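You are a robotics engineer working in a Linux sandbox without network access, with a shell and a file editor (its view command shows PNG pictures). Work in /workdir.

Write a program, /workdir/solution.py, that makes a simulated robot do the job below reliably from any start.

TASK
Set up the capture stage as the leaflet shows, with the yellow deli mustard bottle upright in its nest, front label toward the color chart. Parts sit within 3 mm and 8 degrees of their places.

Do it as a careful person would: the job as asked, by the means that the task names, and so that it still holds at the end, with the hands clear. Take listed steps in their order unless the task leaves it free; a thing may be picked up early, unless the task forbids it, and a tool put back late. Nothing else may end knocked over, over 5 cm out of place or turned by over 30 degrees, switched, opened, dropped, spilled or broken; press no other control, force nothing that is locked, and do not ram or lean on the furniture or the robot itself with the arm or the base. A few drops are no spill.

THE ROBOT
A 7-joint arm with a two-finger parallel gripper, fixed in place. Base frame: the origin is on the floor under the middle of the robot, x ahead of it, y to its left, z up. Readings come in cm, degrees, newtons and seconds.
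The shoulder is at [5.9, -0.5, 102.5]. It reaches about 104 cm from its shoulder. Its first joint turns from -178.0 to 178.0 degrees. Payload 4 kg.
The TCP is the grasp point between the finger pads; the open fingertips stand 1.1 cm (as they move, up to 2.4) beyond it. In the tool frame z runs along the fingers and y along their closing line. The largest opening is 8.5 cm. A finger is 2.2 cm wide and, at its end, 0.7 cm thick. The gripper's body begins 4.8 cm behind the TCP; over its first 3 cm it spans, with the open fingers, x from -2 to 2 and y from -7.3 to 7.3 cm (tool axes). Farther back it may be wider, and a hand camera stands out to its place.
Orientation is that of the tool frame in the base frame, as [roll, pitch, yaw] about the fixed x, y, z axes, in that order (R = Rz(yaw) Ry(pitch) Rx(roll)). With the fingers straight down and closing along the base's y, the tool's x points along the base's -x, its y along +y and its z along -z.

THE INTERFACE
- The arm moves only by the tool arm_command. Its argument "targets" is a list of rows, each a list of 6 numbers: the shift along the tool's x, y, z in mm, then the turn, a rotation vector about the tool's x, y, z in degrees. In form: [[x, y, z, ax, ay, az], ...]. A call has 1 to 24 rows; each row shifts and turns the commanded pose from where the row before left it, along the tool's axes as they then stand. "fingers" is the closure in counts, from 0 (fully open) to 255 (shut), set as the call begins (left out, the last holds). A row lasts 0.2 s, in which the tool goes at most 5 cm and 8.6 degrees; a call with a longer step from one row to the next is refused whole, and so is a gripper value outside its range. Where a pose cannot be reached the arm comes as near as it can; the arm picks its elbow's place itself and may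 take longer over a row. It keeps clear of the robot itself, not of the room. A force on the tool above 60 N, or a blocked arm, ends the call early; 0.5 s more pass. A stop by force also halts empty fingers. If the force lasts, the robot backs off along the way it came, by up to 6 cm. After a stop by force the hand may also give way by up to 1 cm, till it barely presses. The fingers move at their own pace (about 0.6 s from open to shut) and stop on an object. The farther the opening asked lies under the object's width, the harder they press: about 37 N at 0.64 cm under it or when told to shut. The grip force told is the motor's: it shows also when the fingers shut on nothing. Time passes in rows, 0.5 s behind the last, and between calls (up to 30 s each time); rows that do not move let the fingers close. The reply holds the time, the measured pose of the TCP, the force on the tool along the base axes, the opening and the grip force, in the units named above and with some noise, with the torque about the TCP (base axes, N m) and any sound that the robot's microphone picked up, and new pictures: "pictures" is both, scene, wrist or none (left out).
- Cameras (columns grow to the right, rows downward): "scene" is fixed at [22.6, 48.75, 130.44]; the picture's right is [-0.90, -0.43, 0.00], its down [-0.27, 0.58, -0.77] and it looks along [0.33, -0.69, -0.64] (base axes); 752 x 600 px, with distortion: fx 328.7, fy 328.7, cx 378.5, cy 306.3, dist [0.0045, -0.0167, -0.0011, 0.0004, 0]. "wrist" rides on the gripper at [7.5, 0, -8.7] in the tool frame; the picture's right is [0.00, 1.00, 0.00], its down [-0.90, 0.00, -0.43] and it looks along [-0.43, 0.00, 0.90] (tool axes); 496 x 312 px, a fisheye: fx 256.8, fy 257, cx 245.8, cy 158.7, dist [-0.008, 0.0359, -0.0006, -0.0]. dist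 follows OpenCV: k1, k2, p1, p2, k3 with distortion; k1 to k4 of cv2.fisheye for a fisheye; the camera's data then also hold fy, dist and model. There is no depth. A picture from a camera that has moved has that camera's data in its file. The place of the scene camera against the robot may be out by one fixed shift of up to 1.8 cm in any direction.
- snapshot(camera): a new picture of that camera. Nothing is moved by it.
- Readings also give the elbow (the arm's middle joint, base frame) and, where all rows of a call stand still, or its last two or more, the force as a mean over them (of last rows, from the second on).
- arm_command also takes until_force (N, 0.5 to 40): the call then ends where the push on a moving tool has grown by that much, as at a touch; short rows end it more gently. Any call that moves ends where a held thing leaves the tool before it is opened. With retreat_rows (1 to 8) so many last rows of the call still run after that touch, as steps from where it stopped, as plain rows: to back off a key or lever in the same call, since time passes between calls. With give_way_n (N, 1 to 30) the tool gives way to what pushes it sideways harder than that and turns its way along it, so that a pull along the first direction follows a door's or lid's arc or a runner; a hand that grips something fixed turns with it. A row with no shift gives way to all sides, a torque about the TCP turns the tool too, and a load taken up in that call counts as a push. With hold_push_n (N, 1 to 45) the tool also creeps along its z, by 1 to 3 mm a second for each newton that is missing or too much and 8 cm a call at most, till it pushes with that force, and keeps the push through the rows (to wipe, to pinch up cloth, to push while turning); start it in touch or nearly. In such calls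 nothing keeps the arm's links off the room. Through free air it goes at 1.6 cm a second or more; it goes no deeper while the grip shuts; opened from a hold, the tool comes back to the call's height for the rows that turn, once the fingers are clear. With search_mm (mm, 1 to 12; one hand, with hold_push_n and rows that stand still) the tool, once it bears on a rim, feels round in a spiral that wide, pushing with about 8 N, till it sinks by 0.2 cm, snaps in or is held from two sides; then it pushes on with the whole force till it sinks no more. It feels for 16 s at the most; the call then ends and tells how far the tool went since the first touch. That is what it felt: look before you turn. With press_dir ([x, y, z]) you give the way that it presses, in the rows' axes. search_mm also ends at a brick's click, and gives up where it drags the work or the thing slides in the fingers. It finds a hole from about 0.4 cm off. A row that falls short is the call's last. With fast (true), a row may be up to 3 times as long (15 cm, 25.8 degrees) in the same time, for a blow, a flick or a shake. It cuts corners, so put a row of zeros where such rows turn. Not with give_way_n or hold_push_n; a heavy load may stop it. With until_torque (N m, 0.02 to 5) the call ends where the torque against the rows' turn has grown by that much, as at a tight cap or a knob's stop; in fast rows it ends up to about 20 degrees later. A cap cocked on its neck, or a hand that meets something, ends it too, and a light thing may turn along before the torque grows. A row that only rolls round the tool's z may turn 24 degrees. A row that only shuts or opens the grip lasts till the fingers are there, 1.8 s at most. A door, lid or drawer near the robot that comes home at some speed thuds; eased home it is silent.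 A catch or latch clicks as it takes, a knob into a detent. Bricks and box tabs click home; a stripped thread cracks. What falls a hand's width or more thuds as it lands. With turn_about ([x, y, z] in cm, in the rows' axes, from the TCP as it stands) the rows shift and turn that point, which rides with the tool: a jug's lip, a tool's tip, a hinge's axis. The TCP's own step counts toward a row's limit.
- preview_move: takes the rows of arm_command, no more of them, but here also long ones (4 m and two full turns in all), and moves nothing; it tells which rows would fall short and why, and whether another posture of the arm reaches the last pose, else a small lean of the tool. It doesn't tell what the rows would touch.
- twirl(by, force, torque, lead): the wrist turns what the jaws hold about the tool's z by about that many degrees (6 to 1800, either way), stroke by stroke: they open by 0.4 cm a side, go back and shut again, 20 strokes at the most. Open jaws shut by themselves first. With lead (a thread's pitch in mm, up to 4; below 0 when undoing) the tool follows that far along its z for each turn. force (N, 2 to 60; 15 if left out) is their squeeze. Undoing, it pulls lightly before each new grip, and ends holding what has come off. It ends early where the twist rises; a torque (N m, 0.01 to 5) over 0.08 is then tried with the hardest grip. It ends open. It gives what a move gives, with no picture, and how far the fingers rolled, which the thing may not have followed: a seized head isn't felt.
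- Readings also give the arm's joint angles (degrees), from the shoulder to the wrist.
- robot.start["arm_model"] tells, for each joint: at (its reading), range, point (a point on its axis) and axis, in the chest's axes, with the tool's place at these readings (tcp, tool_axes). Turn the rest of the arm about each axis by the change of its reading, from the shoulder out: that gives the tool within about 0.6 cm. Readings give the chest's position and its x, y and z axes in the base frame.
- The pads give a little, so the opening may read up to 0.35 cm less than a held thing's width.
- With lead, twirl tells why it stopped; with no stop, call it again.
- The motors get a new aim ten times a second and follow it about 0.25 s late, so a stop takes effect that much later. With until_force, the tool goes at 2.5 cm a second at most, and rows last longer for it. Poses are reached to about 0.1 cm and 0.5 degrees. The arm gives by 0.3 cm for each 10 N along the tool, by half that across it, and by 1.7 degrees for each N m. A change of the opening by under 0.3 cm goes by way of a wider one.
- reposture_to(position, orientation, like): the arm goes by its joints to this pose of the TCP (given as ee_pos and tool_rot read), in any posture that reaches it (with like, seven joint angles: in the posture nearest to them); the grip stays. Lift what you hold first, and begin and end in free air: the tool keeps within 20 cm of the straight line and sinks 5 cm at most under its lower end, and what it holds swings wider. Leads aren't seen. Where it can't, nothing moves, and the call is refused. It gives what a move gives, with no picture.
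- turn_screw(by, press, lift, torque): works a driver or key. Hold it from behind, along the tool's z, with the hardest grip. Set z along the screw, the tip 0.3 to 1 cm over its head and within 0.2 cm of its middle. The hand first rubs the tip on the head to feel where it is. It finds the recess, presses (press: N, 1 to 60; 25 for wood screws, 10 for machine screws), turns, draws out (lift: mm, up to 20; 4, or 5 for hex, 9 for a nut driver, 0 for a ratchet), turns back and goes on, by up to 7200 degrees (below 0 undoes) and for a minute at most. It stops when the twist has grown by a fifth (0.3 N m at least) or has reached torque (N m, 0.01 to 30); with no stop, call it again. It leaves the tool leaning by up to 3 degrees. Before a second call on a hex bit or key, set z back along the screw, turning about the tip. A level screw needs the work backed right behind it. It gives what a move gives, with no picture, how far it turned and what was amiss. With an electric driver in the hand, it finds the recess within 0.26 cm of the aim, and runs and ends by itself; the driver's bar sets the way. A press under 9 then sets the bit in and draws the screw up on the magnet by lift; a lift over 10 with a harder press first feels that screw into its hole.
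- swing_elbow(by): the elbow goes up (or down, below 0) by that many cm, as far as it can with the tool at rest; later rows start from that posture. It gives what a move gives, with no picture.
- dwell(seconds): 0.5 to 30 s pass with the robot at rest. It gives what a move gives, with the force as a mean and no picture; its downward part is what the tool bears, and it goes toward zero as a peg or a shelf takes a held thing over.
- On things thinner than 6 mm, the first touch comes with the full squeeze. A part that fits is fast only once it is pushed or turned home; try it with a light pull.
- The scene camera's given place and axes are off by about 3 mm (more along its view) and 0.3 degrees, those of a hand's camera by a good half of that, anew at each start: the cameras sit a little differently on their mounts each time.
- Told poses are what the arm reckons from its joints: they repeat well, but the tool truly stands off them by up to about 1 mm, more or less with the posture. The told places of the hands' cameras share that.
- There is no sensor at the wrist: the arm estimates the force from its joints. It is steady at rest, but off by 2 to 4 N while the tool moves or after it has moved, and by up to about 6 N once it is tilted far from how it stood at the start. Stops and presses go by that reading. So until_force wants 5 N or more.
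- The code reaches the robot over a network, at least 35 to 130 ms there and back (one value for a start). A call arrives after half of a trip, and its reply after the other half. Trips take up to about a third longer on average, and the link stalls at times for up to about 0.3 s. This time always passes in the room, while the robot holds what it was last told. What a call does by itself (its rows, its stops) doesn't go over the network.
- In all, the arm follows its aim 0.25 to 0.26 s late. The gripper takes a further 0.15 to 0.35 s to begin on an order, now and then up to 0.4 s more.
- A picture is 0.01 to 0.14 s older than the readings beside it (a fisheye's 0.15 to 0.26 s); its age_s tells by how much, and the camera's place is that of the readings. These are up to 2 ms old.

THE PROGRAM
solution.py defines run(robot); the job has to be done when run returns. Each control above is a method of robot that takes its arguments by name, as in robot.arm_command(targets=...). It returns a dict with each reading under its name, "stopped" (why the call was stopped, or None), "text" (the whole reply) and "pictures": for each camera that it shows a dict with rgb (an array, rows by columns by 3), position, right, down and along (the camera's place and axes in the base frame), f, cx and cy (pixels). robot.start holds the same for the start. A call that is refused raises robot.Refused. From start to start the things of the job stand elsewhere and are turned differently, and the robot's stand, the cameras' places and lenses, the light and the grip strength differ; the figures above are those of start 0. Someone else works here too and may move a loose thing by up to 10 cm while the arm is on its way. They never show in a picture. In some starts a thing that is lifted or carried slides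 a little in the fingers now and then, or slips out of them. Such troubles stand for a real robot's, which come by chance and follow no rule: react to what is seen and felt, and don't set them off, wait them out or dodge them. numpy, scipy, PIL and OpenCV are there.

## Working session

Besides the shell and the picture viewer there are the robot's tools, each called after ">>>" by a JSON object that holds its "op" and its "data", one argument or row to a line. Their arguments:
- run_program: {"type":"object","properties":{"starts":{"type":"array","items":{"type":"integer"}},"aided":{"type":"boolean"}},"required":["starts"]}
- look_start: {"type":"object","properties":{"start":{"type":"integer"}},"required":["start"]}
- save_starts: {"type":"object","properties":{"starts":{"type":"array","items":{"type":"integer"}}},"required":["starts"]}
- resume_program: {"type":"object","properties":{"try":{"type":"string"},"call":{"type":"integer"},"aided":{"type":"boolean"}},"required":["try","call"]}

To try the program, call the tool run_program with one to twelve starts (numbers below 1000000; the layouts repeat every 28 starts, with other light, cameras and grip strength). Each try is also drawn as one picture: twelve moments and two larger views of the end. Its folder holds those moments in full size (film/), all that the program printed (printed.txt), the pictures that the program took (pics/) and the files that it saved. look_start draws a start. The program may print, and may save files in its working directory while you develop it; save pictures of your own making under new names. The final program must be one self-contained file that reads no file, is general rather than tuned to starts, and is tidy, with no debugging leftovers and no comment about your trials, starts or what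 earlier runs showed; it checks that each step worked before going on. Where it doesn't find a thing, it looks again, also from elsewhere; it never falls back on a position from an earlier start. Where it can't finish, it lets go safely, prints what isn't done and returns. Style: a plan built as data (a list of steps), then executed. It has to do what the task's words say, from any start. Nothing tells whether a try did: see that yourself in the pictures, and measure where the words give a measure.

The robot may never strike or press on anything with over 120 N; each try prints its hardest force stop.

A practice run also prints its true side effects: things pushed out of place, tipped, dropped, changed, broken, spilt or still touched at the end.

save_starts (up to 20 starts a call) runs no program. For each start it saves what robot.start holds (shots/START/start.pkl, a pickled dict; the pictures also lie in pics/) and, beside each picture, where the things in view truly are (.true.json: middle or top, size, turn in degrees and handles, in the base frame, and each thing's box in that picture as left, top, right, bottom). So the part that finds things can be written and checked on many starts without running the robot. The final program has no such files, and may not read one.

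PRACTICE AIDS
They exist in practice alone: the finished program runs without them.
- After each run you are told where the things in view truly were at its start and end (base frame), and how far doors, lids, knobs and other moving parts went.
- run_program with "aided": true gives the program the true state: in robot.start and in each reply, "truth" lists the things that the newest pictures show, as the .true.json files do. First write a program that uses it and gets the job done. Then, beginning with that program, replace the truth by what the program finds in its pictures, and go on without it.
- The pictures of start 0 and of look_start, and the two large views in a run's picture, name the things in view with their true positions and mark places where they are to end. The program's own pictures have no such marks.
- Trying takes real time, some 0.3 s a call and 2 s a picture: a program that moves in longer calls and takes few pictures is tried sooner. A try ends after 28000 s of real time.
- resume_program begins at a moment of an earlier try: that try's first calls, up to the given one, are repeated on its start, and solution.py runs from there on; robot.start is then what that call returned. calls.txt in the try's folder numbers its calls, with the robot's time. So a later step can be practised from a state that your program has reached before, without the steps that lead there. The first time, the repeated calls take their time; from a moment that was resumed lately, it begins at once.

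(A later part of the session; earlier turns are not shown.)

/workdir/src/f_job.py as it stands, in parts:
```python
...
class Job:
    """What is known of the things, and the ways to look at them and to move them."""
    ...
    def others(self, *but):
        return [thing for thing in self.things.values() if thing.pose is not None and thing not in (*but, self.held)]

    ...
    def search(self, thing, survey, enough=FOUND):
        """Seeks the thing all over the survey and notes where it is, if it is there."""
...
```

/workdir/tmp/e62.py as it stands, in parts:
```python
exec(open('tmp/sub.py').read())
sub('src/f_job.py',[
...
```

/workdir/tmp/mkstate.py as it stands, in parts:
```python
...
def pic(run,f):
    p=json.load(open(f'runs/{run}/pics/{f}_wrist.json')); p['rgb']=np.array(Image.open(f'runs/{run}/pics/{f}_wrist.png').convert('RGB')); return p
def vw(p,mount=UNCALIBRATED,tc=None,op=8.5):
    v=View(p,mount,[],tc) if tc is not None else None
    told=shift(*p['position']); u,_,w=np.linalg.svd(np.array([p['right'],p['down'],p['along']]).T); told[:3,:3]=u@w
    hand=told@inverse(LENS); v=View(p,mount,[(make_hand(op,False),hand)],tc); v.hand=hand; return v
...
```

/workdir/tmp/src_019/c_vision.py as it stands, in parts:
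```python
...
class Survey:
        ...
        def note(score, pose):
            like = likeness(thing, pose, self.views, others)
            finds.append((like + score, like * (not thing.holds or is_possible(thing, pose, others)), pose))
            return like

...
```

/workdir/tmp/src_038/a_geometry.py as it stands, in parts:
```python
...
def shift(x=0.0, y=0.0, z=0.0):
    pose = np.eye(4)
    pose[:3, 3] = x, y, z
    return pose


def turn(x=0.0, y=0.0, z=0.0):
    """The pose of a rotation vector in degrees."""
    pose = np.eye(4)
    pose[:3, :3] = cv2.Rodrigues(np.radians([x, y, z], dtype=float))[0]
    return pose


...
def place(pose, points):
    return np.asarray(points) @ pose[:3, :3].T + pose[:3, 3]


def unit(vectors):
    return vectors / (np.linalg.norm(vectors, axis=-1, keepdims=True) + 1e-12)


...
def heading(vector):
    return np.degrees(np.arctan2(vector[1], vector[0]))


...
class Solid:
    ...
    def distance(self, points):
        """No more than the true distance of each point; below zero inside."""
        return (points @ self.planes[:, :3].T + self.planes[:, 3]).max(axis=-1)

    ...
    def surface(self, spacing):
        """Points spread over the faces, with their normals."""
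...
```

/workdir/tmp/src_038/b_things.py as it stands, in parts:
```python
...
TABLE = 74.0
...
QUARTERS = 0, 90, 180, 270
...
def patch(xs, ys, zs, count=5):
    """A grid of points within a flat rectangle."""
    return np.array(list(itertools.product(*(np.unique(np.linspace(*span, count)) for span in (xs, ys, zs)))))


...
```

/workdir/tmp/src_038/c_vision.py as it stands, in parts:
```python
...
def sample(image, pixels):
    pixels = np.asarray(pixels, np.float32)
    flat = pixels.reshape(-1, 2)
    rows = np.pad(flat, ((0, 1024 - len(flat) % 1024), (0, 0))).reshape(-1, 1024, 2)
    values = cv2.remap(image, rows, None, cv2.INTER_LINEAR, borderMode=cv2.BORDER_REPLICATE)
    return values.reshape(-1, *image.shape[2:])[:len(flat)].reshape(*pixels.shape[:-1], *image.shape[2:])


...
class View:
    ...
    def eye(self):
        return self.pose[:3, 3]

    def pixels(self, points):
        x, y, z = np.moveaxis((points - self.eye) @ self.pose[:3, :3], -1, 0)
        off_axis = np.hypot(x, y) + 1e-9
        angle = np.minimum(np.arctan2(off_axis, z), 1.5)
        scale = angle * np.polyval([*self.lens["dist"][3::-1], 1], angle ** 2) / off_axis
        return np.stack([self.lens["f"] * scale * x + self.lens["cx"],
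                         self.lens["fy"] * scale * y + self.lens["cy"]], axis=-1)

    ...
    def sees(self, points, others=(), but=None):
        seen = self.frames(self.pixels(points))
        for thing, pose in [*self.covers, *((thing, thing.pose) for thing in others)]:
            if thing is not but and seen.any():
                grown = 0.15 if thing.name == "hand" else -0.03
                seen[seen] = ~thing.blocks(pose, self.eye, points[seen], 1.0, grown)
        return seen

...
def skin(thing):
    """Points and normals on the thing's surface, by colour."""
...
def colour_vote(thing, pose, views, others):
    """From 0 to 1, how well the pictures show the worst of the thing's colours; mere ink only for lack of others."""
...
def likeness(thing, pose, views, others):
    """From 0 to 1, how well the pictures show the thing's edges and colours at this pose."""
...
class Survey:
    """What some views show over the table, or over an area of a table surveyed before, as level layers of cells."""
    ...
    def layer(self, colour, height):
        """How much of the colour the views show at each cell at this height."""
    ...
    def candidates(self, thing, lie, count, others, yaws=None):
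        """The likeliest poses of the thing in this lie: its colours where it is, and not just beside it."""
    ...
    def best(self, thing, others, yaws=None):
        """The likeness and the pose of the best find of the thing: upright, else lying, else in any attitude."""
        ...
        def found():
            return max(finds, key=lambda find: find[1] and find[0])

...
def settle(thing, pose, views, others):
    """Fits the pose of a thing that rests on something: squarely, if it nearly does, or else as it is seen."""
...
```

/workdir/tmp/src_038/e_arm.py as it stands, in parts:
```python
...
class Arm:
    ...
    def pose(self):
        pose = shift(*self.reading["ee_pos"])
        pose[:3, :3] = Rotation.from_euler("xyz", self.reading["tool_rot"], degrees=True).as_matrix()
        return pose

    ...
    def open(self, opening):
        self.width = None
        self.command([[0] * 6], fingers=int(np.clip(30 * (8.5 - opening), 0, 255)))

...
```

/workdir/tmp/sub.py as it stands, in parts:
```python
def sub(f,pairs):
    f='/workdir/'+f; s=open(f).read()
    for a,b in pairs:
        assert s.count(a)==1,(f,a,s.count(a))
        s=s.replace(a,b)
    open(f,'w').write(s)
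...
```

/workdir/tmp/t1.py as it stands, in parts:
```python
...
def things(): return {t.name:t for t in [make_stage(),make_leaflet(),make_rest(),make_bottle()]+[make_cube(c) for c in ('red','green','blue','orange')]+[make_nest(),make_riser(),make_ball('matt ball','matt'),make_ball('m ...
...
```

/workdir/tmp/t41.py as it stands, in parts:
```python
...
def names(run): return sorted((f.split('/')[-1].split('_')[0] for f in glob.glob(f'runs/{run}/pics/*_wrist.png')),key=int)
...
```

View /workdir/tmp/a.png

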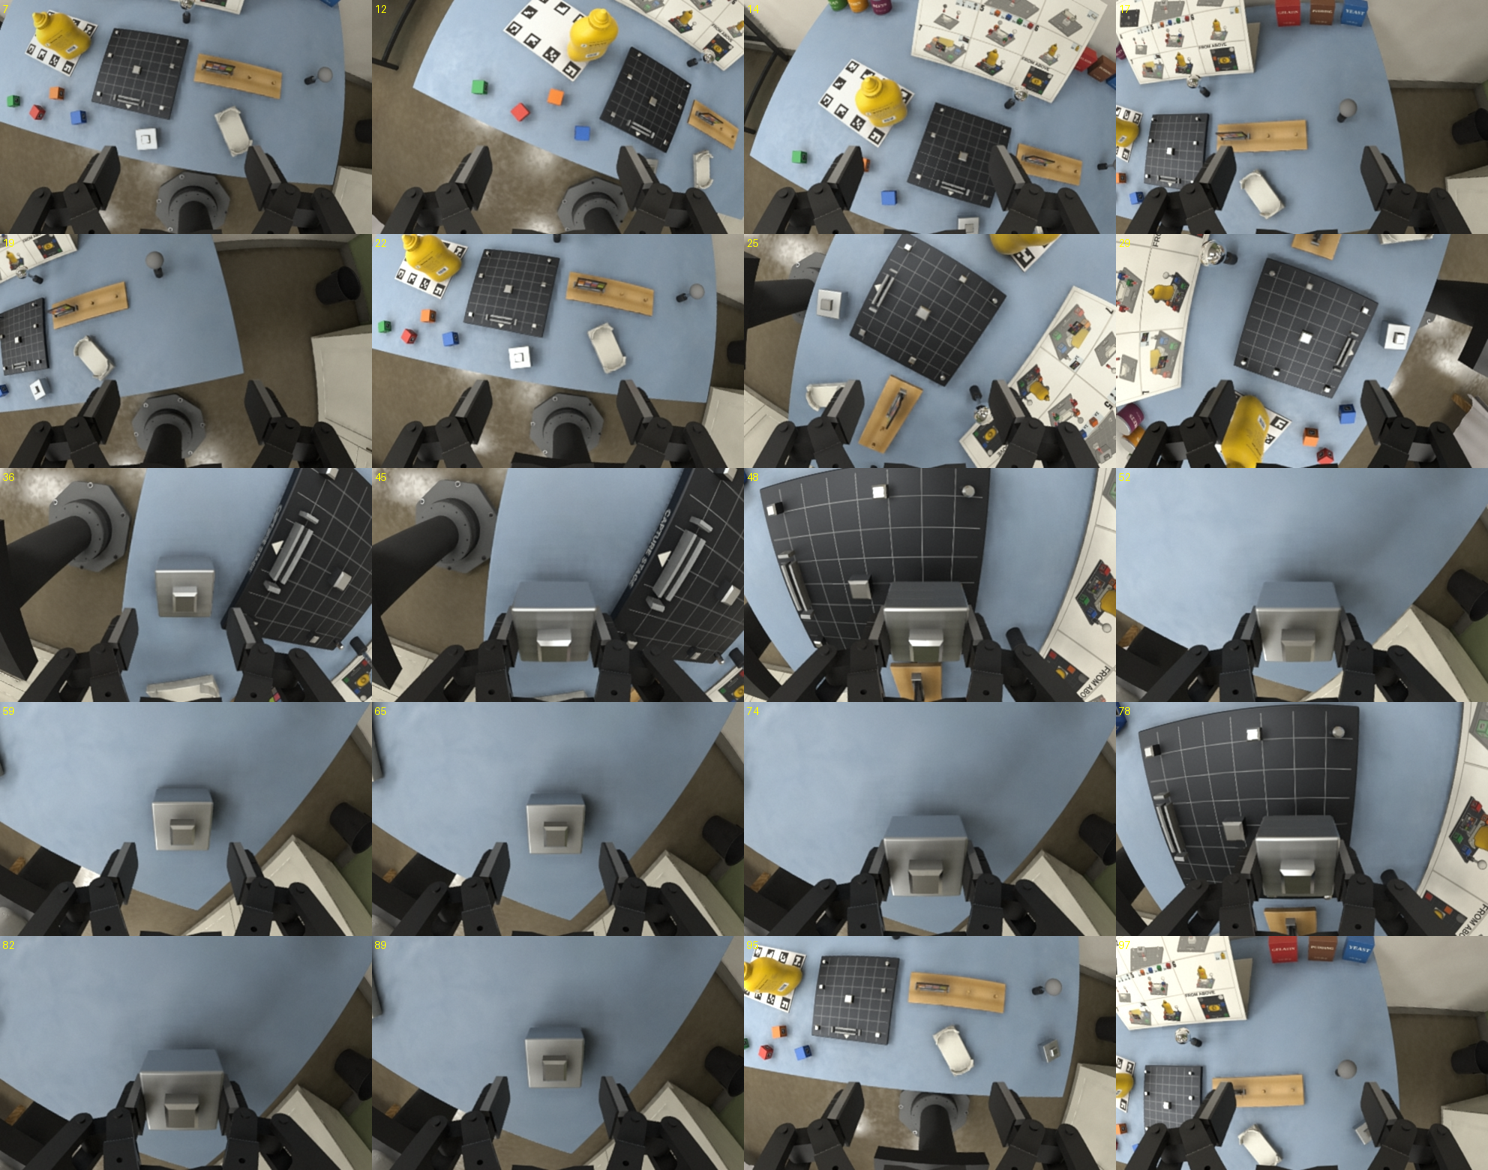

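```bash
cd /workdir && sed -n 140,395p src/c_vision.py
```

```text
    def news(self, colours, others, table_top):
        """A picture for each colour: above zero where nothing known explains it, below where all is as known."""
        kinds, lines = np.zeros((2, *self.shades.shape[:2]), np.uint8)
        expected = [0, self.colour("bare")]
        self.paint(kinds, table_top, 1)
        for deck in (other for other in others if other.deck):
            for solid in deck.solids:
                self.paint(kinds, place(deck.pose, solid.corners), len(expected) * (solid is deck.solids[0]))
            expected.append(self.colour(deck.solids[0].colour.replace("black", "dark")))
            for line in [] if deck.lines is None else deck.lines:
                self.paint(lines, place(deck.pose, line[:3] + np.outer((-2.3, 0, 2.3), line[3:6])), 1)
        expected = np.where(cv2.dilate(lines, np.ones((5, 5))), 1 - self.colour("blank"), np.choose(kinds, expected))
        inside = (kinds > 0) * (cv2.morphologyEx(kinds, cv2.MORPH_GRADIENT, np.ones((5, 5))) == 0)
        clear = inside * self.clear_of(self.covers, 3)
        clear *= self.clear_of([(other, other.pose) for other in others if not other.deck], 2)
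        news = np.float32([np.maximum(self.colour(colour) - expected, -0.6) * clear for colour in colours])
        return ndimage.gaussian_filter(news, (0, 1, 1))

    def marks(self, thing, pose, reach, others):
        """Seeks the thing's edges and lines within `reach` pixels.

        Gives their points, how many pixels each moves per cm, how far off it was found and how clearly."""
        eye = place(inverse(pose), self.eye)
        points, directions = outline(thing, eye, 3 * np.linalg.norm(eye - thing.middle) / self.lens["f"])
        kinds = np.zeros(len(points))
        if thing.lines is not None:
            at, along, normals, kind = np.hsplit(thing.lines, [3, 6, 9])
            shown = ((unit(eye - at) * normals).sum(axis=1) > 0.25) & ~thing.blocks(np.eye(4), eye, at + 0.02 * normals)
            points, directions = np.r_[points, at[shown]], np.r_[directions, along[shown]]
            kinds = np.r_[kinds, kind[shown, 0]]
        points, directions = place(pose, points), directions @ pose[:3, :3].T
        seen = self.sees(points, others, thing)
        points, directions, kinds = points[seen], directions[seen], kinds[seen, None]
        pixels = self.pixels(points)
        moves = np.stack([self.pixels(points + step) - pixels for step in 0.01 * np.eye(3)], axis=-1) / 0.01
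        along = unit(np.einsum("nij,nj->ni", moves, directions))
        across = along[:, ::-1] * [1, -1]
        offsets = np.arange(-reach - 2.5, reach + 2.6, 0.5)
        cuts = pixels[:, None] + offsets[:, None] * across[:, None]
        profile = np.mean([sample(self.shades, cuts + side * along[:, None]) for side in (-1.2, 0, 1.2)], axis=0)
        ridge = profile[:, 4:-4, 0] - (profile[:, :-8, 0] + profile[:, 8:, 0]) / 2
        response = np.where(kinds, kinds * ridge, np.linalg.norm(profile[:, 5:-3] - profile[:, 3:-5], axis=2))
        before, here, after, offsets = response[:, :-2], response[:, 1:-1], response[:, 2:], offsets[5:-5]
        clarity = np.where((here >= before) & (here >= after) & (here > 0.015), here / (abs(here) + 0.06), 0)
        best = np.arange(len(points)), (clarity * np.exp(-(offsets / reach) ** 2)).argmax(axis=1)
        found = offsets + 0.25 * np.clip((before - after) / np.minimum(before - 2 * here + after, -1e-9), -1, 1)
        weights = clarity[best] * np.where(kinds[:, 0] > 0, 4, 1)
        return points, np.einsum("ni,nij->nj", across, moves), found[best], weights

    def shows(self, thing, pose, colour, points, normals, others):
        """How much each of the thing's points that is in sight has this colour."""
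        eye = place(inverse(pose), self.eye)
        faces_eye = (unit(eye - points) * normals).sum(axis=1) > 0.4
        points = (points + 0.03 * normals)[faces_eye & keeps_colour(colour, normals @ pose[2, :3])]
        points = place(pose, points[~thing.blocks(np.eye(4), eye, points, 0.98)])
        return sample(self.colours[colour], self.pixels(points[self.sees(points, others, thing)])) / 255


def outline(thing, eye, spacing):
    """Points and directions of the thing's edges that show from the eye, in the thing's frame."""
    found = []
    for solid in thing.solids:
        points, directions, _ = solid.edges(eye, spacing)
        outward = unit(np.cross(directions, points - eye))
        outward *= np.sign(((points - solid.middle) * outward).sum(axis=1, keepdims=True))
        shown = np.ones(len(points), bool)
        for other in thing.solids:
            if other is solid:
                continue
            if solid.smooth and other.smooth:
                shown &= ~other.blocks(eye, points + 0.02 * outward, np.inf)
            else:
                shown &= ~other.blocks(eye, points, 0.999, -0.005)
        found.append(np.hstack([points, directions])[shown])
    return np.hsplit(np.vstack(found), 2)


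@functools.lru_cache
def skin(thing):
    """Points and normals on the thing's surface, by colour."""
    found = {}
    for solid in thing.solids:
        if solid.colour:
            found.setdefault(solid.colour, []).append(np.hstack(solid.surface(min(solid.radius / 4, thing.radius / 6))))
    for colour, points, normal in thing.paints:
        found.setdefault(colour, []).append(np.hstack([points, np.tile(normal, (len(points), 1))]))
    return {colour: np.hsplit(np.vstack(parts), 2) for colour, parts in found.items()}


def keeps_colour(colour, rise):
    """Metal faces mirror the table unless their normals rise."""
    return (rise > 0.5) | (colour != "metal")


def sensitivity(frame, points, gradients):
    """Pixels per cm and per degree as the points are moved along and turned about the frame's axes."""
    levers = np.cross(points - frame[:3, 3], gradients)
    return np.hstack([gradients @ frame[:3, :3], np.radians(levers @ frame[:3, :3])])


def solve(rows, offsets, weights, spread, so_far, tolerance):
    """A least squares step that heeds outliers little and keeps the sum of the steps near its `spread`."""
    prior, step = 1 / np.maximum(spread, 1e-4) ** 2, np.zeros(len(spread))
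    for _ in range(8):
        heed = weights / (1 + ((offsets - rows @ step) / tolerance) ** 2)
        step = np.linalg.solve(rows.T @ (rows * heed[:, None]) + np.diag(prior),
                               rows.T @ (heed * offsets) - prior * so_far)
    return step


def fit(thing, pose, views, others, spread, frame=None, reaches=(6, 4, 2.5, 1.5)):
    """Moves the pose till the thing's edges lie on those in the pictures; `spread` is its play in the frame's axes."""
    frame = shift(*place(pose, thing.middle)) if frame is None else frame
    first, moved = pose, np.zeros(6)
    for reach in reaches:
        marks = [view.marks(thing, pose, reach, others) for view in views]
        points, gradients, offsets, weights = map(np.concatenate, zip(*marks))
        weights = weights * 30 * len(views) / (weights.sum() + 30 * len(views))    # neighbouring points err alike
        rows = sensitivity(frame @ shift(*moved[:3]), points, gradients)
        moved += solve(rows, offsets, weights, spread, moved, reach / 3)
        pose = frame @ shift(*moved[:3]) @ turn(*moved[3:]) @ inverse(frame) @ first
    return pose


def calibrate(stage, views, others):
    """Fits the stage's pose and the camera's seat on its mount together; gives that seat."""
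    spread = np.array([2, 2, 0.01, 0, 0, 10, 0.2, 0.2, 0.2, 0.2, 0.2, 0.2])
    first, moved = stage.pose, np.zeros(12)
    for reach in (5, 4, 2.5, 1.5, 1.5):
        rows, offsets, weights = [], [], []
        for view in views:
            points, gradients, offset, weight = view.marks(stage, stage.pose, reach, others)
            rows.append(np.hstack([sensitivity(stage.pose, points, gradients),
                                   -sensitivity(view.pose, points, gradients)]))
            offsets.append(offset)
            weights.append(weight)
        moved += solve(np.vstack(rows), np.concatenate(offsets), np.concatenate(weights), spread, moved, reach / 4)
        stage.pose, mount = first @ shift(*moved[:3]) @ turn(*moved[3:6]), shift(*moved[6:9]) @ turn(*moved[9:])
        for view in views:
            view.pose = view.told @ mount
    return mount


def edge_votes(thing, pose, view, others):
    """The points of the thing's edges at this pose and, from 0 to 1, how well the view shows each."""
    points, _, offsets, weights = view.marks(thing, pose, 2.5, others)
    _, single = np.unique(view.pixels(points) // 2.5, axis=0, return_index=True)
    return points[single], (np.minimum(2 * weights, 1) * ramp(abs(offsets), 2, 0.7))[single]


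def colour_vote(thing, pose, views, others):
    """From 0 to 1, how well the pictures show the worst of the thing's colours; mere ink only for lack of others."""
    shown = {colour: np.concatenate([view.shows(thing, pose, colour, *surface, others) for view in views])
             for colour, surface in skin(thing).items()}
    means = {colour: values.mean() for colour, values in shown.items() if len(values) > 3}
    ink = means.pop("ink", 0)
    return np.sqrt(max(min(means.values(), default=0.5 * ink), 0))


def showing_through(thing, pose, views, others):
    """From 0 to 1, how well the pictures show the stage's grid where the thing would hide it."""
    hidden, middle = [0.0] * 3, place(pose, thing.middle)
    for other, view in itertools.product(others, views):
        if other.deck and other.lines is not None and other.distance(other.pose, middle) < thing.radius:
            points, votes = edge_votes(other, other.pose, view, others)
            hidden += list(votes[thing.blocks(pose, view.eye, points, 1.0, -0.1)])
    return np.mean(hidden)


def likeness(thing, pose, views, others):
    """From 0 to 1, how well the pictures show the thing's edges and colours at this pose."""
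    votes = np.concatenate([edge_votes(thing, pose, view, others)[1] for view in views])
    like = votes.sum() / (len(votes) + 3) * colour_vote(thing, pose, views, others)
    face = skin(thing).get("colourful")            # but for its face, the chart is as dark as the stage
    if like and face and sum(len(view.shows(thing, pose, "colourful", *face, others)) for view in views) < 10:
        like *= ramp(showing_through(thing, pose, views, others), 0.75, 0.45)
    return like


def facing(thing, pose, views, others, head_start):
    """Of the turns that look alike in outline, the one that fits the thing's prints best, and its lead over the next.

    In doubt it is the one nearest to how the thing was before, or else the most upright."""
    def agreement(pose):
        shown = np.concatenate([view.shows(thing, pose, colour, points, normal, others)
                                for view in views for colour, points, normal in thing.prints])
        return shown.sum() / (len(shown) + 5)
    poses = [pose, *(pose @ about(thing.middle, turn(*flip)) for flip in thing.flips)]
    scores = np.array([agreement(pose) for pose in poses])
    scores[0] += head_start
    before = np.diag([0, 0, 2]) if thing.pose is None else thing.pose[:3, :3]
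    best = (scores + [0.02 * np.sum(pose[:3, :3] * before) for pose in poses]).argmax()
    return poses[best], max(scores[best] - np.delete(scores, best).max(), 0)


def gap_to_others(thing, pose, others):
    """How near the thing at this pose comes to another; below zero where it reaches into one or lies under one."""
    points = place(pose, np.vstack([thing.middle, *(points for points, _ in skin(thing).values())]))
    return min((other.distance(other.pose, np.r_[points, points + 0.6 * UP]).min() for other in others), default=np.inf)


def nearest_lie(thing, pose):
    """The way of lying squarely that is nearest to the pose, and the angle between the two."""
    lie = max([np.eye(4), *thing.lies], key=lambda lie: lie[2, :3] @ pose[2, :3])
    return lie, angle_between(lie[2, :3], pose[2, :3])


def is_possible(thing, pose, others):
    """Whether a part can be at this pose: not within anything, and leaning only if it has something to lean on."""
    apart, sunk = gap_to_others(thing, pose, others), TABLE - place(pose, thing.corners)[:, 2].min()
    return apart > -0.45 and sunk < 0.55 and (apart < PROP or nearest_lie(thing, pose)[1] < 3)


class Survey:
    """What some views show over the table, or over an area of a table surveyed before, as level layers of cells."""

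    def __init__(self, views, table=None, area=WORK_AREA):
        self.views, self.layers, self.whole = views, {}, table or self
        self.cells = cells_of(area)
        self.clear = [view.clear_of(view.covers, 3) for view in views]
        self.bare = self.layer("table", TABLE) > 0.6
        if table:
            self.table_top = table.table_top[cell_of(self.cells.reshape(-1, 3))].reshape(self.bare.shape)
        else:
            wide = np.argwhere(ndimage.binary_opening(self.layer("top", TABLE) > 0.6, np.ones((7, 7))))
            hull = cv2.convexHull(wide[:, ::-1].astype(np.int32))
            top = cv2.fillConvexPoly(np.zeros(self.bare.shape, np.uint8), hull, 1)
            self.table_top = cv2.erode(top, np.ones((5, 5)))
        self.in_reach = (self.table_top > 0) & (np.linalg.norm((self.cells - SHOULDER)[..., :2], axis=-1) < 92)

    def rule_out(self, points):
        """Parts are not to be sought at these points."""
        for point in points:
            self.in_reach &= np.linalg.norm((self.cells - point)[..., :2], axis=-1) > 3

    def layer(self, colour, height):
        """How much of the colour the views show at each cell at this height."""
        if (colour, height) not in self.layers:
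            shown, looks = 0, 0.2
            for view, clear in zip(self.views, self.clear):
                pixels = view.pixels(self.cells + height * UP)
                in_sight = sample(clear, pixels)
                shown, looks = shown + in_sight * sample(view.colour(colour), pixels), looks + in_sight
            self.layers[colour, height] = shown / looks
        return self.layers[colour, height]

    def candidates(self, thing, lie, count, others, yaws=None):
        """The likeliest poses of the thing in this lie: its colours where it is, and not just beside it."""
        probes = []
        for colour, (points, normals) in skin(thing).items():
            points, normals = place(lie, points), normals @ lie[:3, :3].T
            inside = points[(normals[:, 2] > -0.3) & keeps_colour(colour, normals[:, 2])]
            beside = (points + min(0.7 * thing.radius, 1.3) * unit(normals * [1, 1, 0]))[abs(normals[:, 2]) < 0.6]
            beside = beside[thing.distance(lie, beside) > 0.6]
            for group, sign in (inside, 1), (beside, -0.8):
                group = group[::len(group) // 50 + 1]
```

```bash
cd /workdir && cat > tmp/t56.py <<'EOF'
exec(open('tmp/t41.py').read().split("if __name__=='__main__':\n    for run")[0])
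run='039_start155'; ns=names(run); J=Job(R); st=J.stage
true=shift(60.1,27.3,TABLE)@turn(z=-93)
for fs in ns[1:2],ns[1:7]:
    vs=[vw(pic(run,f)) for f in fs]; S=Survey(vs)
    for score,rough in S.candidates(st,shift(z=TABLE),6,[],None):
        p=settle(st,rough,vs,[]); print('  cand %.2f'%score,rough[:3,3],round(heading(rough[:,0])),'->',p[:3,3],round(heading(p[:,0])),'%.2f'%likeness(st,p,vs,[]))
    p=settle(st,true,vs,[]); print('true',p[:3,3],likeness(st,p,vs,[]))
    like,p=S.best(st,[]); print('best',like,p[:3,3],heading(p[:,0]))
    J.search(st,S); print('search',st.pose[:3,3],heading(st.pose[:,0]),st.lead)
EOF
python3 tmp/t56.py
```

```text
  cand 0.46 [58.5 25.  74. ] 25 -> [58.63 25.   74.  ] 25 0.18
  cand 0.46 [60.5 26.  74. ] 103 -> [60.94 26.29 74.  ] 99 0.24
  cand 0.43 [64.  24.5 74. ] 25 -> [64.   24.88 74.  ] 27 0.18
  cand 0.33 [68.5 28.  74. ] 5 -> [68.37 27.71 74.  ] 9 0.16
  cand 0.32 [70. 25. 74.] 162 -> [70.29 24.9  74.  ] 159 0.14
  cand 0.30 [68.5 31.5 74. ] 20 -> [68.31 31.58 74.  ] 17 0.14
true [59.84 27.53 74.  ] 0.7147721518414231
best 0.24061554257120035 [60.94 26.29 74.  ] 98.91118430660497Traceback (most recent call last):
  File "/workdir/tmp/t56.py", line 10, in <module>
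    J.search(st,S); print('search',st.pose[:3,3],heading(st.pose[:,0]),st.lead)
                                   ~~~~~~~^^^^^^
TypeError: 'NoneType' object is not subscriptable
```

```bash
cd /workdir && cat > tmp/t57.py <<'EOF'
exec(open('tmp/t41.py').read().split("if __name__=='__main__':\n    for run")[0])
rows=[]
for run in '039_start155','039_start156':
    ns=names(run); vs=[vw(pic(run,f)) for f in ns[1:7]]; v=vs[0]
    print(run,[np.exp(w.table_colour).round() for w in vs])
    g=lambda a: cv2.cvtColor(np.uint8(a),cv2.COLOR_GRAY2BGR)
    L=lambda S: cv2.resize(np.uint8(255*S.layer('black',TABLE+1))[::-1,::-1],(496,312))
    rows.append(np.hstack([v.lens['rgb'][...,::-1],g(v.colours['black']),g(L(Survey(vs)))]))
cv2.imwrite('tmp/a.png',np.vstack(rows))
EOF
python3 tmp/t57.py
```

```text
039_start155 [array([123., 137., 150.], dtype=float32), array([137., 153., 167.], dtype=float32), array([133., 148., 162.], dtype=float32), array([137., 152., 166.], dtype=float32), array([134., 149., 162.], dtype=float32), array([135., 151., 165.], dtype=float32)]
039_start156 [array([165., 176., 189.], dtype=float32), array([166., 178., 190.], dtype=float32), array([157., 168., 180.], dtype=float32), array([156., 167., 178.], dtype=float32), array([182., 194., 208.], dtype=float32), array([164., 176., 189.], dtype=float32)]
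```

View /workdir/tmp/a.png

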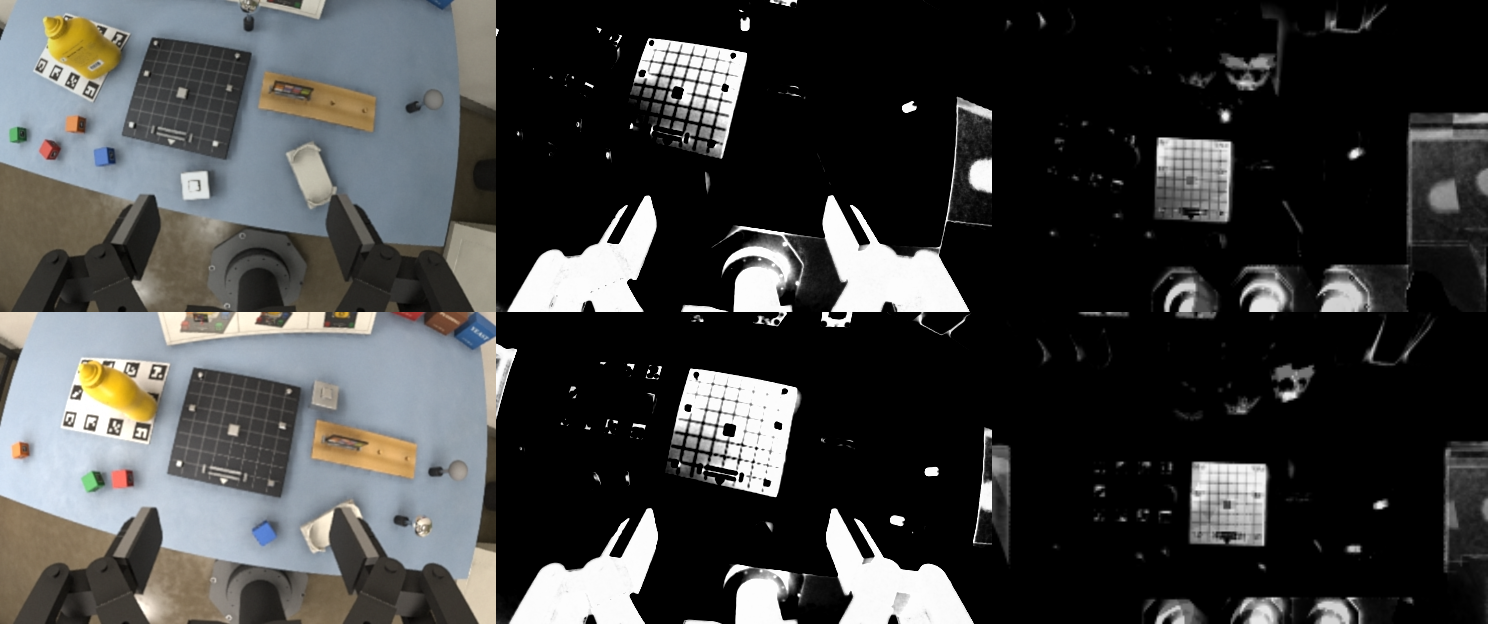

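```bash
cd /workdir && cat > tmp/t56.py <<'EOF'
exec(open('tmp/t41.py').read().split("if __name__=='__main__':\n    for run")[0])
run='039_start155'; ns=names(run); J=Job(R); st=J.stage
true=shift(60.1,27.3,TABLE)@turn(z=-93)
for fs in ns[1:2],ns[1:7],['095','097','100','102','105','107']:
    vs=[vw(pic(run,f)) for f in fs]; S=Survey(vs)
    for score,rough in S.candidates(st,shift(z=TABLE),4,[],None):
        p=settle(st,rough,vs,[]); print('  cand %.2f'%score,rough[:3,3],round(heading(rough[:,0])),'->',p[:3,3],round(heading(p[:,0])),'%.2f'%likeness(st,p,vs,[]))
    p=settle(st,true,vs,[]); print('true',p[:3,3],likeness(st,p,vs,[]))
    like,p=S.best(st,[]); print('best',like,p[:3,3],heading(p[:,0]))
for n in 'stage','marker board','parts rest','leaflet':
  t=J.things[n]
  for colour,(points,normals) in skin(t).items():
    inside=points[normals[:,2]>-.3]; beside=(points+1.3*unit(normals*[1,1,0]))[abs(normals[:,2])<.6]; beside=beside[t.distance(np.eye(4),beside)>.6]; print(n,colour,len(inside),len(beside),round(t.radius,1))
    if n=='stage': print(beside)
EOF
python3 tmp/t56.py; cat tmp/t42.py | head -40
```

```text
  cand 0.46 [58.5 25.  74. ] 25 -> [58.63 25.   74.  ] 25 0.18
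  cand 0.46 [60.5 26.  74. ] 103 -> [60.94 26.29 74.  ] 99 0.24
  cand 0.43 [64.  24.5 74. ] 25 -> [64.   24.88 74.  ] 27 0.18
  cand 0.33 [68.5 28.  74. ] 5 -> [68.37 27.71 74.  ] 9 0.16
true [59.84 27.53 74.  ] 0.7147721518414231
best 0.24061554257120035 [60.94 26.29 74.  ] 98.91118430660497
  cand 0.51 [60.  26.5 74. ] 10 -> [60.13 26.34 74.  ] 9 0.24
  cand 0.40 [64.  27.5 74. ] 89 -> [64.78 27.32 74.  ] 87 0.40
  cand 0.30 [68.5 28.  74. ] 0 -> [67.23 27.2  74.  ] -3 0.34
  cand 0.21 [54.5 32.  74. ] 54 -> [54.54 31.81 74.  ] 55 0.13
true [59.88 27.56 74.  ] 0.718648276200161
best 0.3986843637247734 [64.78 27.32 74.  ] 87.20443520435951
  cand 0.52 [59.5 27.5 74. ] 89 -> [59.85 27.6  74.  ] 87 0.59
  cand 0.23 [68.5 22.  74. ] 148 -> [68.28 21.84 74.  ] 150 0.11
  cand 0.22 [70.5 30.  74. ] 25 -> [70.73 30.03 74.  ] 24 0.11
  cand 0.19 [66.  18.5 74. ] 138 -> [66.3  18.54 74.  ] 138 0.11
true [59.84 27.6  74.  ] 0.6918187405902331
best 0.5931868507115611 [59.85 27.6  74.  ] 87.20907538609568
stage black 91 20 14.2
[[  4.87 -11.3    1.  ]
 [ -3.73 -11.3    0.06]
 [  7.67 -11.3    0.51]
 [ -3.83 -11.3    0.77]
 [ -9.68 -11.3    0.03]
 [ 11.3   -4.96   0.48]
 [ 11.3    0.06   0.47]
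 [ 11.3   -4.84   0.01]
 [ 11.3   -3.7    1.38]
 [ 11.3   -2.8    1.07]
 [-11.3    1.16   0.05]
 [-11.3    9.76   1.  ]
 [-11.3   -2.28   0.59]
 [-11.3   -8.77   1.19]
 [-11.3   -4.73   1.01]
 [ -4.06  11.3    0.58]
 [ -8.96  11.3    0.12]
 [  5.25  11.3    1.13]
 [  1.25  11.3    0.61]
 [  7.74  11.3    0.96]]
marker board plain 74 6 13.6
marker board busy 40 0 13.6
parts rest wood 56 15 11.6
leaflet plain 69 37 26.6
exec(open('tmp/t41.py').read().split("if __name__=='__main__':\n    for run")[0])
def finished(run):
    J=cached(run)
    for s in PLAN:
        t=J.things[s.part]; t.pose=J.goal(s); J.seated.add(t); t.lead=SURE
    return J
def metrics(J,step,views):
    part=J.things[step.part]; goal=J.goal(step)
    others, play = J.others(part), np.array([0.5, 0.5, 0.01, 0, 0, 5 if part.symmetry else 0])
    pose = fit(part, goal, views, others, play, reaches=(5, 3, 2, 1.5))
    faced, lead = facing(part, pose, views, others, min(part.lead, SURE)) if part.prints else (pose,0)
    votes = np.concatenate([edge_votes(part, pose, view, others)[1] for view in views])
    return gap(part,faced,goal)[0],lead,likeness(part,pose,views,others),votes.mean(),showing_through(part,pose,views,others) if part.name=='chart' else 0
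if __name__=='__main__':
  cases=[(r,names(r)[-3:]) for r in CLEAN if r not in('028_start103','032_start126')]+[('032_start126',x.split(',')) for x in ['314,318,320','324','324,327','324,327,331','392','397,399,402','405','405,410','405,410,414','414','423']]
  for run,fs in cases[int(sys.argv[1])::2]:
    J=finished(run); views=[vw(pic(run,f),J.mount,J.table_colour) for f in fs]
    try: J.measure_stage(views)
    except Trouble as e: print(e)
    out=[metrics(J,s,views) for s in PLAN[2:]]
    print(run,fs[0],len(fs),' '.join('%.2f'%o[2] for o in out[:-1]),'| chart apart %.2f lead %.2f like %.2f edges %.2f thr %.2f'%out[-1],flush=True)
```

```bash
cd /workdir && head -12 tmp/ov.py; cat > tmp/e63.py <<'EOF'
exec(open('tmp/sub.py').read())
sub('src/c_vision.py',[
('''            found.setdefault(solid.colour, []).append(np.hstack(solid.surface(min(solid.radius / 4, thing.radius / 6))))
''','''            spacing = 1.0 if thing.deck else min(solid.radius / 4, thing.radius / 6)
            found.setdefault(solid.colour, []).append(np.hstack(solid.surface(spacing)))
'''),
('''                group = group[::len(group) // 50 + 1]
''','''                group = group[::len(group) // (300 if thing.deck else 50) + 1]
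''')])
EOF
python3 tmp/e63.py; cat > tmp/t58.py <<'EOF'
# wide things on all clean runs: coarse candidates and best
exec(open('tmp/t41.py').read().split("if __name__=='__main__':\n    for run")[0])
RUNS=sorted(r.split('/')[1] for r in glob.glob('runs/0[234]*') if r.split('/')[1][:3] in ('028','030','031','032','033','034','035','038','039') and os.path.isdir(r))
if __name__=='__main__':
  for run in RUNS[int(sys.argv[1])::2]:
    J=Job(R); st=J.stage; vs=[vw(pic(run,f)) for f in names(run)[1:7]]; out=[]; t0=time.time()
    S1,S=Survey(vs[:1]),Survey(vs); like,p=S.best(st,[]); l1,p1=S1.best(st,[])
    def err(q): return np.linalg.norm(q[:3,3]-p[:3,3]),abs((heading(q[:,0])-heading(p[:,0])+45)%90-45)
    c=S.candidates(st,shift(z=TABLE),2,[],None); c1=S1.candidates(st,shift(z=TABLE),1,[],None)
    alt=max(likeness(st,p@shift(*d),vs,[]) for d in((2.45,0),(-2.45,0),(0,2.45),(0,-2.45)))
    J.note(st,p,vs); s=f'{run} stage {like:.2f} alt {alt:.2f} lead {st.lead:.2f} coarse %.1f %.0f | one {l1:.2f} %.1f %.0f coarse %.1f %.0f |'%(*err(c[0][1]),*err(p1),*err(c1[0][1]))
    for n in 'leaflet','marker board','parts rest':
        t=J.things[n]; l,t.pose=S.best(t,J.others(t),np.arange(-130,-49,4) if n=='leaflet' else None); s+=' %.2f'%l
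    print(s,'%.0fs'%(time.time()-t0),flush=True)
EOF
export OMP_NUM_THREADS=1 OPENBLAS_NUM_THREADS=1; (timeout 570 python3 tmp/t58.py 0 > tmp/p0.txt 2>&1 & timeout 570 python3 tmp/t58.py 1 > tmp/p1.txt 2>&1; wait); cat tmp/p0.txt tmp/p1.txt | sort | sed 's/_start/ /' | cut -c5-
```

```text
exec(open('tmp/base.py').read())
import sys
class R: start=None; Refused=KeyError
def loadv(run,n):
    d=pickle.load(open(f'runs/{run}/v{n}.pkl','rb')); J=Job(R); 
    for k,p in d['poses'].items(): J.things[k].pose=p
    cov=[(make_hand(round(d['opening'],1),False),d['pose'])]
    if d['held']: J.held=J.things[d['held']]; J.held.pose=d['pose']@inverse(d['grip']); cov.append((J.held,J.held.pose))
    return d,J,View(d['pic'],d['mount'],cov,d['table'])
if __name__=='__main__':
    ims=[]
    for a in sys.argv[2:]:
100 stage 0.67 alt 0.54 lead 0.65 coarse 0.4 0 | one 0.73 0.0 0 coarse 0.4 0 | 0.82 0.70 0.80 4s
101 stage 0.70 alt 0.55 lead 0.57 coarse 0.5 0 | one 0.77 0.1 0 coarse 0.5 1 | 0.87 0.67 0.74 3s
102 stage 0.79 alt 0.60 lead 0.72 coarse 0.3 0 | one 0.78 0.0 0 coarse 0.3 0 | 0.78 0.68 0.80 3s
103 stage 0.67 alt 0.54 lead 0.61 coarse 0.4 0 | one 0.73 0.0 0 coarse 0.2 0 | 0.86 0.71 0.74 3s
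104 stage 0.67 alt 0.55 lead 0.60 coarse 0.1 1 | one 0.76 0.0 0 coarse 0.1 1 | 0.79 0.70 0.73 3s
105 stage 0.69 alt 0.54 lead 0.61 coarse 0.4 1 | one 0.56 0.0 0 coarse 0.6 1 | 0.84 0.63 0.79 4s
106 stage 0.74 alt 0.60 lead 0.69 coarse 0.4 1 | one 0.79 0.1 0 coarse 0.4 1 | 0.79 0.72 0.81 3s
107 stage 0.70 alt 0.55 lead 0.66 coarse 0.4 1 | one 0.73 0.0 0 coarse 0.4 1 | 0.84 0.67 0.78 3s
108 stage 0.60 alt 0.49 lead 0.47 coarse 0.2 1 | one 0.76 0.0 0 coarse 0.2 1 | 0.61 0.70 0.56 4s
109 stage 0.66 alt 0.53 lead 0.53 coarse 0.3 1 | one 0.81 0.0 0 coarse 0.3 1 | 0.66 0.74 0.66 4s
110 stage 0.68 alt 0.55 lead 0.68 coarse 0.5 2 | one 0.70 0.0 0 coarse 0.3 2 | 0.83 0.68 0.77 4s
111 stage 0.63 alt 0.52 lead 0.54 coarse 0.3 1 | one 0.67 0.0 0 coarse 0.3 3 | 0.81 0.71 0.72 4s
112 stage 0.68 alt 0.54 lead 0.61 coarse 0.4 1 | one 0.77 0.0 0 coarse 0.4 1 | 0.84 0.70 0.79 3s
113 stage 0.68 alt 0.52 lead 0.59 coarse 0.3 0 | one 0.71 0.0 0 coarse 0.3 0 | 0.83 0.67 0.79 4s
114 stage 0.63 alt 0.48 lead 0.54 coarse 0.2 1 | one 0.75 0.0 0 coarse 0.5 1 | 0.77 0.66 0.79 4s
115 stage 0.64 alt 0.51 lead 0.53 coarse 0.3 2 | one 0.73 0.0 0 coarse 0.3 2 | 0.76 0.62 0.70 4s
116 stage 0.69 alt 0.55 lead 0.61 coarse 0.2 0 | one 0.72 0.0 0 coarse 0.2 2 | 0.86 0.70 0.77 3s
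117 stage 0.63 alt 0.50 lead 0.62 coarse 0.1 2 | one 0.77 0.0 0 coarse 0.5 3 | 0.73 0.64 0.73 4s
118 stage 0.70 alt 0.55 lead 0.68 coarse 0.5 1 | one 0.78 0.0 0 coarse 0.5 1 | 0.78 0.70 0.81 3s
119 stage 0.74 alt 0.55 lead 0.67 coarse 0.5 0 | one 0.81 0.1 0 coarse 0.5 1 | 0.81 0.74 0.69 3s
120 stage 0.71 alt 0.57 lead 0.49 coarse 0.0 0 | one 0.62 0.0 0 coarse 0.0 0 | 0.83 0.73 0.66 4s
121 stage 0.52 alt 0.43 lead 0.51 coarse 0.4 2 | one 0.59 0.0 0 coarse 0.4 3 | 0.81 0.56 0.58 5s
122 stage 0.61 alt 0.48 lead 0.53 coarse 0.4 4 | one 0.65 0.0 0 coarse 0.2 2 | 0.83 0.72 0.73 4s
123 stage 0.68 alt 0.54 lead 0.65 coarse 0.1 1 | one 0.70 0.0 0 coarse 0.1 1 | 0.87 0.64 0.78 4s
124 stage 0.64 alt 0.50 lead 0.53 coarse 0.2 1 | one 0.56 0.0 0 coarse 0.3 1 | 0.79 0.63 0.69 5s
125 stage 0.55 alt 0.44 lead 0.31 coarse 0.4 1 | one 0.72 0.0 0 coarse 0.4 4 | 0.75 0.63 0.66 4s
126 stage 0.77 alt 0.56 lead 0.55 coarse 0.3 1 | one 0.84 0.0 0 coarse 0.6 4 | 0.72 0.72 0.71 4s
127 stage 0.65 alt 0.49 lead 0.55 coarse 0.2 0 | one 0.61 0.0 0 coarse 0.3 0 | 0.86 0.62 0.78 4s
128 stage 0.47 alt 0.42 lead 0.51 coarse 0.5 2 | one 0.60 0.0 0 coarse 0.7 2 | 0.72 0.47 0.63 5s
129 stage 0.72 alt 0.55 lead 0.63 coarse 0.4 0 | one 0.76 0.0 0 coarse 0.4 0 | 0.85 0.68 0.74 3s
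130 stage 0.65 alt 0.51 lead 0.54 coarse 0.3 1 | one 0.73 0.0 0 coarse 0.3 1 | 0.81 0.70 0.74 3s
131 stage 0.69 alt 0.56 lead 0.60 coarse 0.1 0 | one 0.76 0.0 0 coarse 0.1 0 | 0.86 0.71 0.74 3s
132 stage 0.67 alt 0.53 lead 0.61 coarse 0.4 1 | one 0.78 0.1 0 coarse 0.4 1 | 0.80 0.69 0.72 3s
133 stage 0.60 alt 0.49 lead 0.53 coarse 0.5 1 | one 0.54 0.0 0 coarse 0.3 0 | 0.79 0.60 0.84 6s
134 stage 0.69 alt 0.53 lead 0.66 coarse 0.7 1 | one 0.79 0.0 0 coarse 0.3 1 | 0.77 0.70 0.80 4s
135 stage 0.67 alt 0.53 lead 0.58 coarse 0.4 2 | one 0.76 0.0 0 coarse 0.4 2 | 0.84 0.68 0.76 3s
154 stage 0.75 alt 0.54 lead 0.49 coarse 0.4 1 | one 0.81 0.0 0 coarse 0.1 1 | 0.79 0.71 0.68 3s
182 stage 0.83 alt 0.56 lead 0.60 coarse 0.4 1 | one 0.86 0.0 0 coarse 0.4 1 | 0.81 0.73 0.74 3s
136 stage 0.69 alt 0.54 lead 0.64 coarse 0.3 1 | one 0.79 0.0 0 coarse 0.3 1 | 0.76 0.72 0.74 4s
137 stage 0.68 alt 0.54 lead 0.62 coarse 0.4 4 | one 0.78 0.0 0 coarse 0.6 1 | 0.81 0.78 0.78 3s
142 stage 0.71 alt 0.57 lead 0.59 coarse 0.5 1 | one 0.76 0.0 0 coarse 0.5 0 | 0.79 0.67 0.78 4s
147 stage 0.72 alt 0.56 lead 0.69 coarse 0.3 1 | one 0.80 0.0 0 coarse 0.3 1 | 0.80 0.73 0.70 4s
148 stage 0.69 alt 0.53 lead 0.55 coarse 0.2 0 | one 0.61 0.0 0 coarse 0.4 0 | 0.83 0.73 0.68 3s
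151 stage 0.65 alt 0.52 lead 0.61 coarse 0.3 0 | one 0.70 0.0 0 coarse 0.3 0 | 0.88 0.64 0.75 4s
153 stage 0.68 alt 0.52 lead 0.52 coarse 0.2 0 | one 0.75 0.0 0 coarse 0.2 0 | 0.83 0.72 0.78 3s
159 stage 0.71 alt 0.56 lead 0.64 coarse 0.4 0 | one 0.76 0.0 0 coarse 0.1 0 | 0.86 0.70 0.74 3s
138 stage 0.70 alt 0.57 lead 0.63 coarse 0.4 2 | one 0.76 0.0 0 coarse 0.3 2 | 0.83 0.72 0.77 4s
139 stage 0.68 alt 0.53 lead 0.57 coarse 0.6 3 | one 0.72 0.0 0 coarse 0.1 2 | 0.84 0.75 0.81 4s
165 stage 0.70 alt 0.57 lead 0.65 coarse 0.2 1 | one 0.78 0.0 0 coarse 0.6 1 | 0.81 0.77 0.77 3s
176 stage 0.71 alt 0.59 lead 0.50 coarse 0.3 0 | one 0.66 0.0 0 coarse 0.3 0 | 0.82 0.72 0.65 4s
181 stage 0.71 alt 0.57 lead 0.55 coarse 0.1 0 | one 0.81 0.0 0 coarse 0.1 0 | 0.79 0.72 0.78 4s
193 stage 0.60 alt 0.48 lead 0.57 coarse 0.5 4 | one 0.72 0.0 0 coarse 0.5 4 | 0.78 0.73 0.76 4s
204 stage 0.57 alt 0.47 lead 0.43 coarse 0.5 0 | one 0.67 0.0 0 coarse 0.2 0 | 0.63 0.62 0.63 5s
210 stage 0.75 alt 0.52 lead 0.48 coarse 0.4 1 | one 0.84 0.0 0 coarse 0.2 1 | 0.79 0.71 0.70 5s
140 stage 0.57 alt 0.48 lead 0.53 coarse 0.3 1 | one 0.72 0.0 0 coarse 0.5 1 | 0.81 0.67 0.68 3s
141 stage 0.55 alt 0.46 lead 0.52 coarse 0.3 0 | one 0.64 0.0 0 coarse 0.3 0 | 0.84 0.61 0.70 4s
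143 stage 0.70 alt 0.55 lead 0.59 coarse 0.5 2 | one 0.77 0.0 0 coarse 0.5 2 | 0.77 0.52 0.74 4s
144 stage 0.70 alt 0.54 lead 0.59 coarse 0.5 0 | one 0.77 0.0 0 coarse 0.4 0 | 0.82 0.68 0.75 3s
145 stage 0.70 alt 0.58 lead 0.66 coarse 0.4 2 | one 0.76 0.0 0 coarse 0.3 2 | 0.76 0.68 0.79 4s
146 stage 0.71 alt 0.54 lead 0.66 coarse 0.1 2 | one 0.77 0.0 0 coarse 0.4 1 | 0.76 0.71 0.81 4s
149 stage 0.67 alt 0.55 lead 0.57 coarse 0.1 3 | one 0.64 0.0 0 coarse 0.1 2 | 0.86 0.63 0.68 4s
150 stage 0.62 alt 0.50 lead 0.56 coarse 0.4 4 | one 0.66 0.0 0 coarse 0.2 2 | 0.83 0.72 0.74 3s
152 stage 0.51 alt 0.43 lead 0.55 coarse 0.5 0 | one 0.51 0.0 0 coarse 0.6 1 | 0.74 0.56 0.63 5s
155 stage 0.63 alt 0.50 lead 0.55 coarse 0.6 3 | one 0.60 0.1 0 coarse 0.1 1 | 0.76 0.57 0.77 6s
156 stage 0.66 alt 0.52 lead 0.65 coarse 0.5 0 | one 0.71 0.0 0 coarse 0.0 0 | 0.82 0.69 0.81 4s
157 stage 0.72 alt 0.55 lead 0.69 coarse 0.4 0 | one 0.78 0.0 0 coarse 0.4 1 | 0.81 0.66 0.74 3s
158 stage 0.53 alt 0.45 lead 0.49 coarse 0.2 0 | one 0.63 0.0 0 coarse 0.2 0 | 0.79 0.62 0.70 4s
160 stage 0.59 alt 0.48 lead 0.57 coarse 0.4 1 | one 0.73 0.0 0 coarse 0.4 1 | 0.77 0.65 0.66 4s
161 stage 0.65 alt 0.52 lead 0.60 coarse 0.5 1 | one 0.55 0.0 0 coarse 0.1 1 | 0.81 0.61 0.78 4s
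162 stage 0.72 alt 0.56 lead 0.65 coarse 0.4 1 | one 0.79 0.0 0 coarse 0.4 1 | 0.80 0.71 0.82 3s
```

```bash
cd /workdir && cat > tmp/t59.py <<'EOF'
exec(open('tmp/t58.py').read().split("if __name__=='__main__':\n  for run")[0])
rows=[]
for run in RUNS[int(sys.argv[1])::2]:
    J=Job(R); st=J.stage; vs=[vw(pic(run,f)) for f in names(run)[1:7]]; S=Survey(vs); like,p=S.best(st,[])
    pts=place(p,patch((-9,9),(-9,9),(1.4,1.4),25)); ring_=place(p,np.vstack([place(turn(z=a),patch((-10,10),(11.5,12.5),(0,0),8)) for a in QUARTERS])); L=[];T=[]
    for v in vs:
        light=(np.log(cv2.GaussianBlur(v.lens['rgb'].astype(np.float32),(0,0),.6)+8)-v.table_colour).mean(2); q=pts[v.sees(pts)]
        if len(q)>200: L.append(np.percentile(sample(light,v.pixels(q)),[20,50,80]))
        q=ring_[v.sees(ring_)]; T+=list(sample(light,v.pixels(q)))
    L=np.array(L); cv=colour_vote(st,p,vs,[])
    rows.append((np.median(L[:,1]),run[-3:],L.mean(0).round(2),L.max(0).round(2),np.percentile(T,[15,50]).round(2),round(cv,2),round(like/cv,2)))
for r in sorted(rows,key=lambda r:-r[0])[:6]+sorted(rows,key=lambda r:-r[0])[-2:]: print(*r[1:])
EOF
export OMP_NUM_THREADS=1 OPENBLAS_NUM_THREADS=1; (timeout 570 python3 tmp/t59.py 0 > tmp/p0.txt 2>&1 & timeout 570 python3 tmp/t59.py 1 > tmp/p1.txt 2>&1; wait); cat tmp/p0.txt tmp/p1.txt; grep -n '"black"\|"dark"' src/*.py | cut -c1-170
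```

```text
124 [-1.03 -0.88 -0.7 ] [-0.78 -0.57 -0.38] [-0.17  0.03] 0.79 0.81
161 [-0.99 -0.86 -0.71] [-0.75 -0.59 -0.45] [-0.11  0.02] 0.8 0.8
152 [-1.02 -0.88 -0.72] [-0.81 -0.63 -0.47] [-0.15  0.02] 0.8 0.64
122 [-0.99 -0.85 -0.69] [-0.67 -0.53 -0.35] [-0.05  0.06] 0.78 0.78
149 [-1.06 -0.92 -0.76] [-0.83 -0.64 -0.49] [-0.14 -0.02] 0.84 0.8
204 [-1.01 -0.86 -0.7 ] [-0.72 -0.53 -0.38] [-0.09 -0.01] 0.81 0.71
104 [-1.11 -0.98 -0.83] [-0.75 -0.58 -0.41] [-0.17 -0.06] 0.87 0.78
108 [-1.12 -0.99 -0.83] [-0.77 -0.61 -0.48] [-0.13 -0.04] 0.88 0.68
133 [-0.84 -0.7  -0.54] [-0.54 -0.41 -0.31] [-0.05  0.06] 0.71 0.84
155 [-0.89 -0.74 -0.59] [-0.61 -0.45 -0.29] [-0.04  0.04] 0.75 0.83
127 [-0.98 -0.83 -0.67] [-0.68 -0.53 -0.32] [-0.08  0.03] 0.78 0.83
105 [-1.   -0.87 -0.71] [-0.77 -0.6  -0.46] [-0.11  0.04] 0.82 0.84
150 [-0.99 -0.85 -0.68] [-0.67 -0.5  -0.34] [-0.05  0.05] 0.79 0.79
121 [-1.06 -0.91 -0.73] [-0.82 -0.63 -0.45] [-0.12 -0.  ] 0.82 0.64
109 [-1.13 -1.   -0.84] [-0.78 -0.61 -0.47] [-0.13 -0.04] 0.88 0.75
160 [-1.12 -0.99 -0.83] [-0.8  -0.6  -0.46] [-0.16 -0.06] 0.88 0.68
src/b_things.py:92:    solids = [square(10, (0, PLATE), colour="black"), square(0.9, (PLATE, PLATE + 1.2), (0, -0.5))]
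src/b_things.py:128:    solids = [ball(1.9, 7.95, colour=colour), lathe([(0.97, 0), (0.97, 2.9)], colour="black", smooth=True),
src/c_vision.py:148:            expected.append(self.colour(deck.solids[0].colour.replace("black", "dark")))
```

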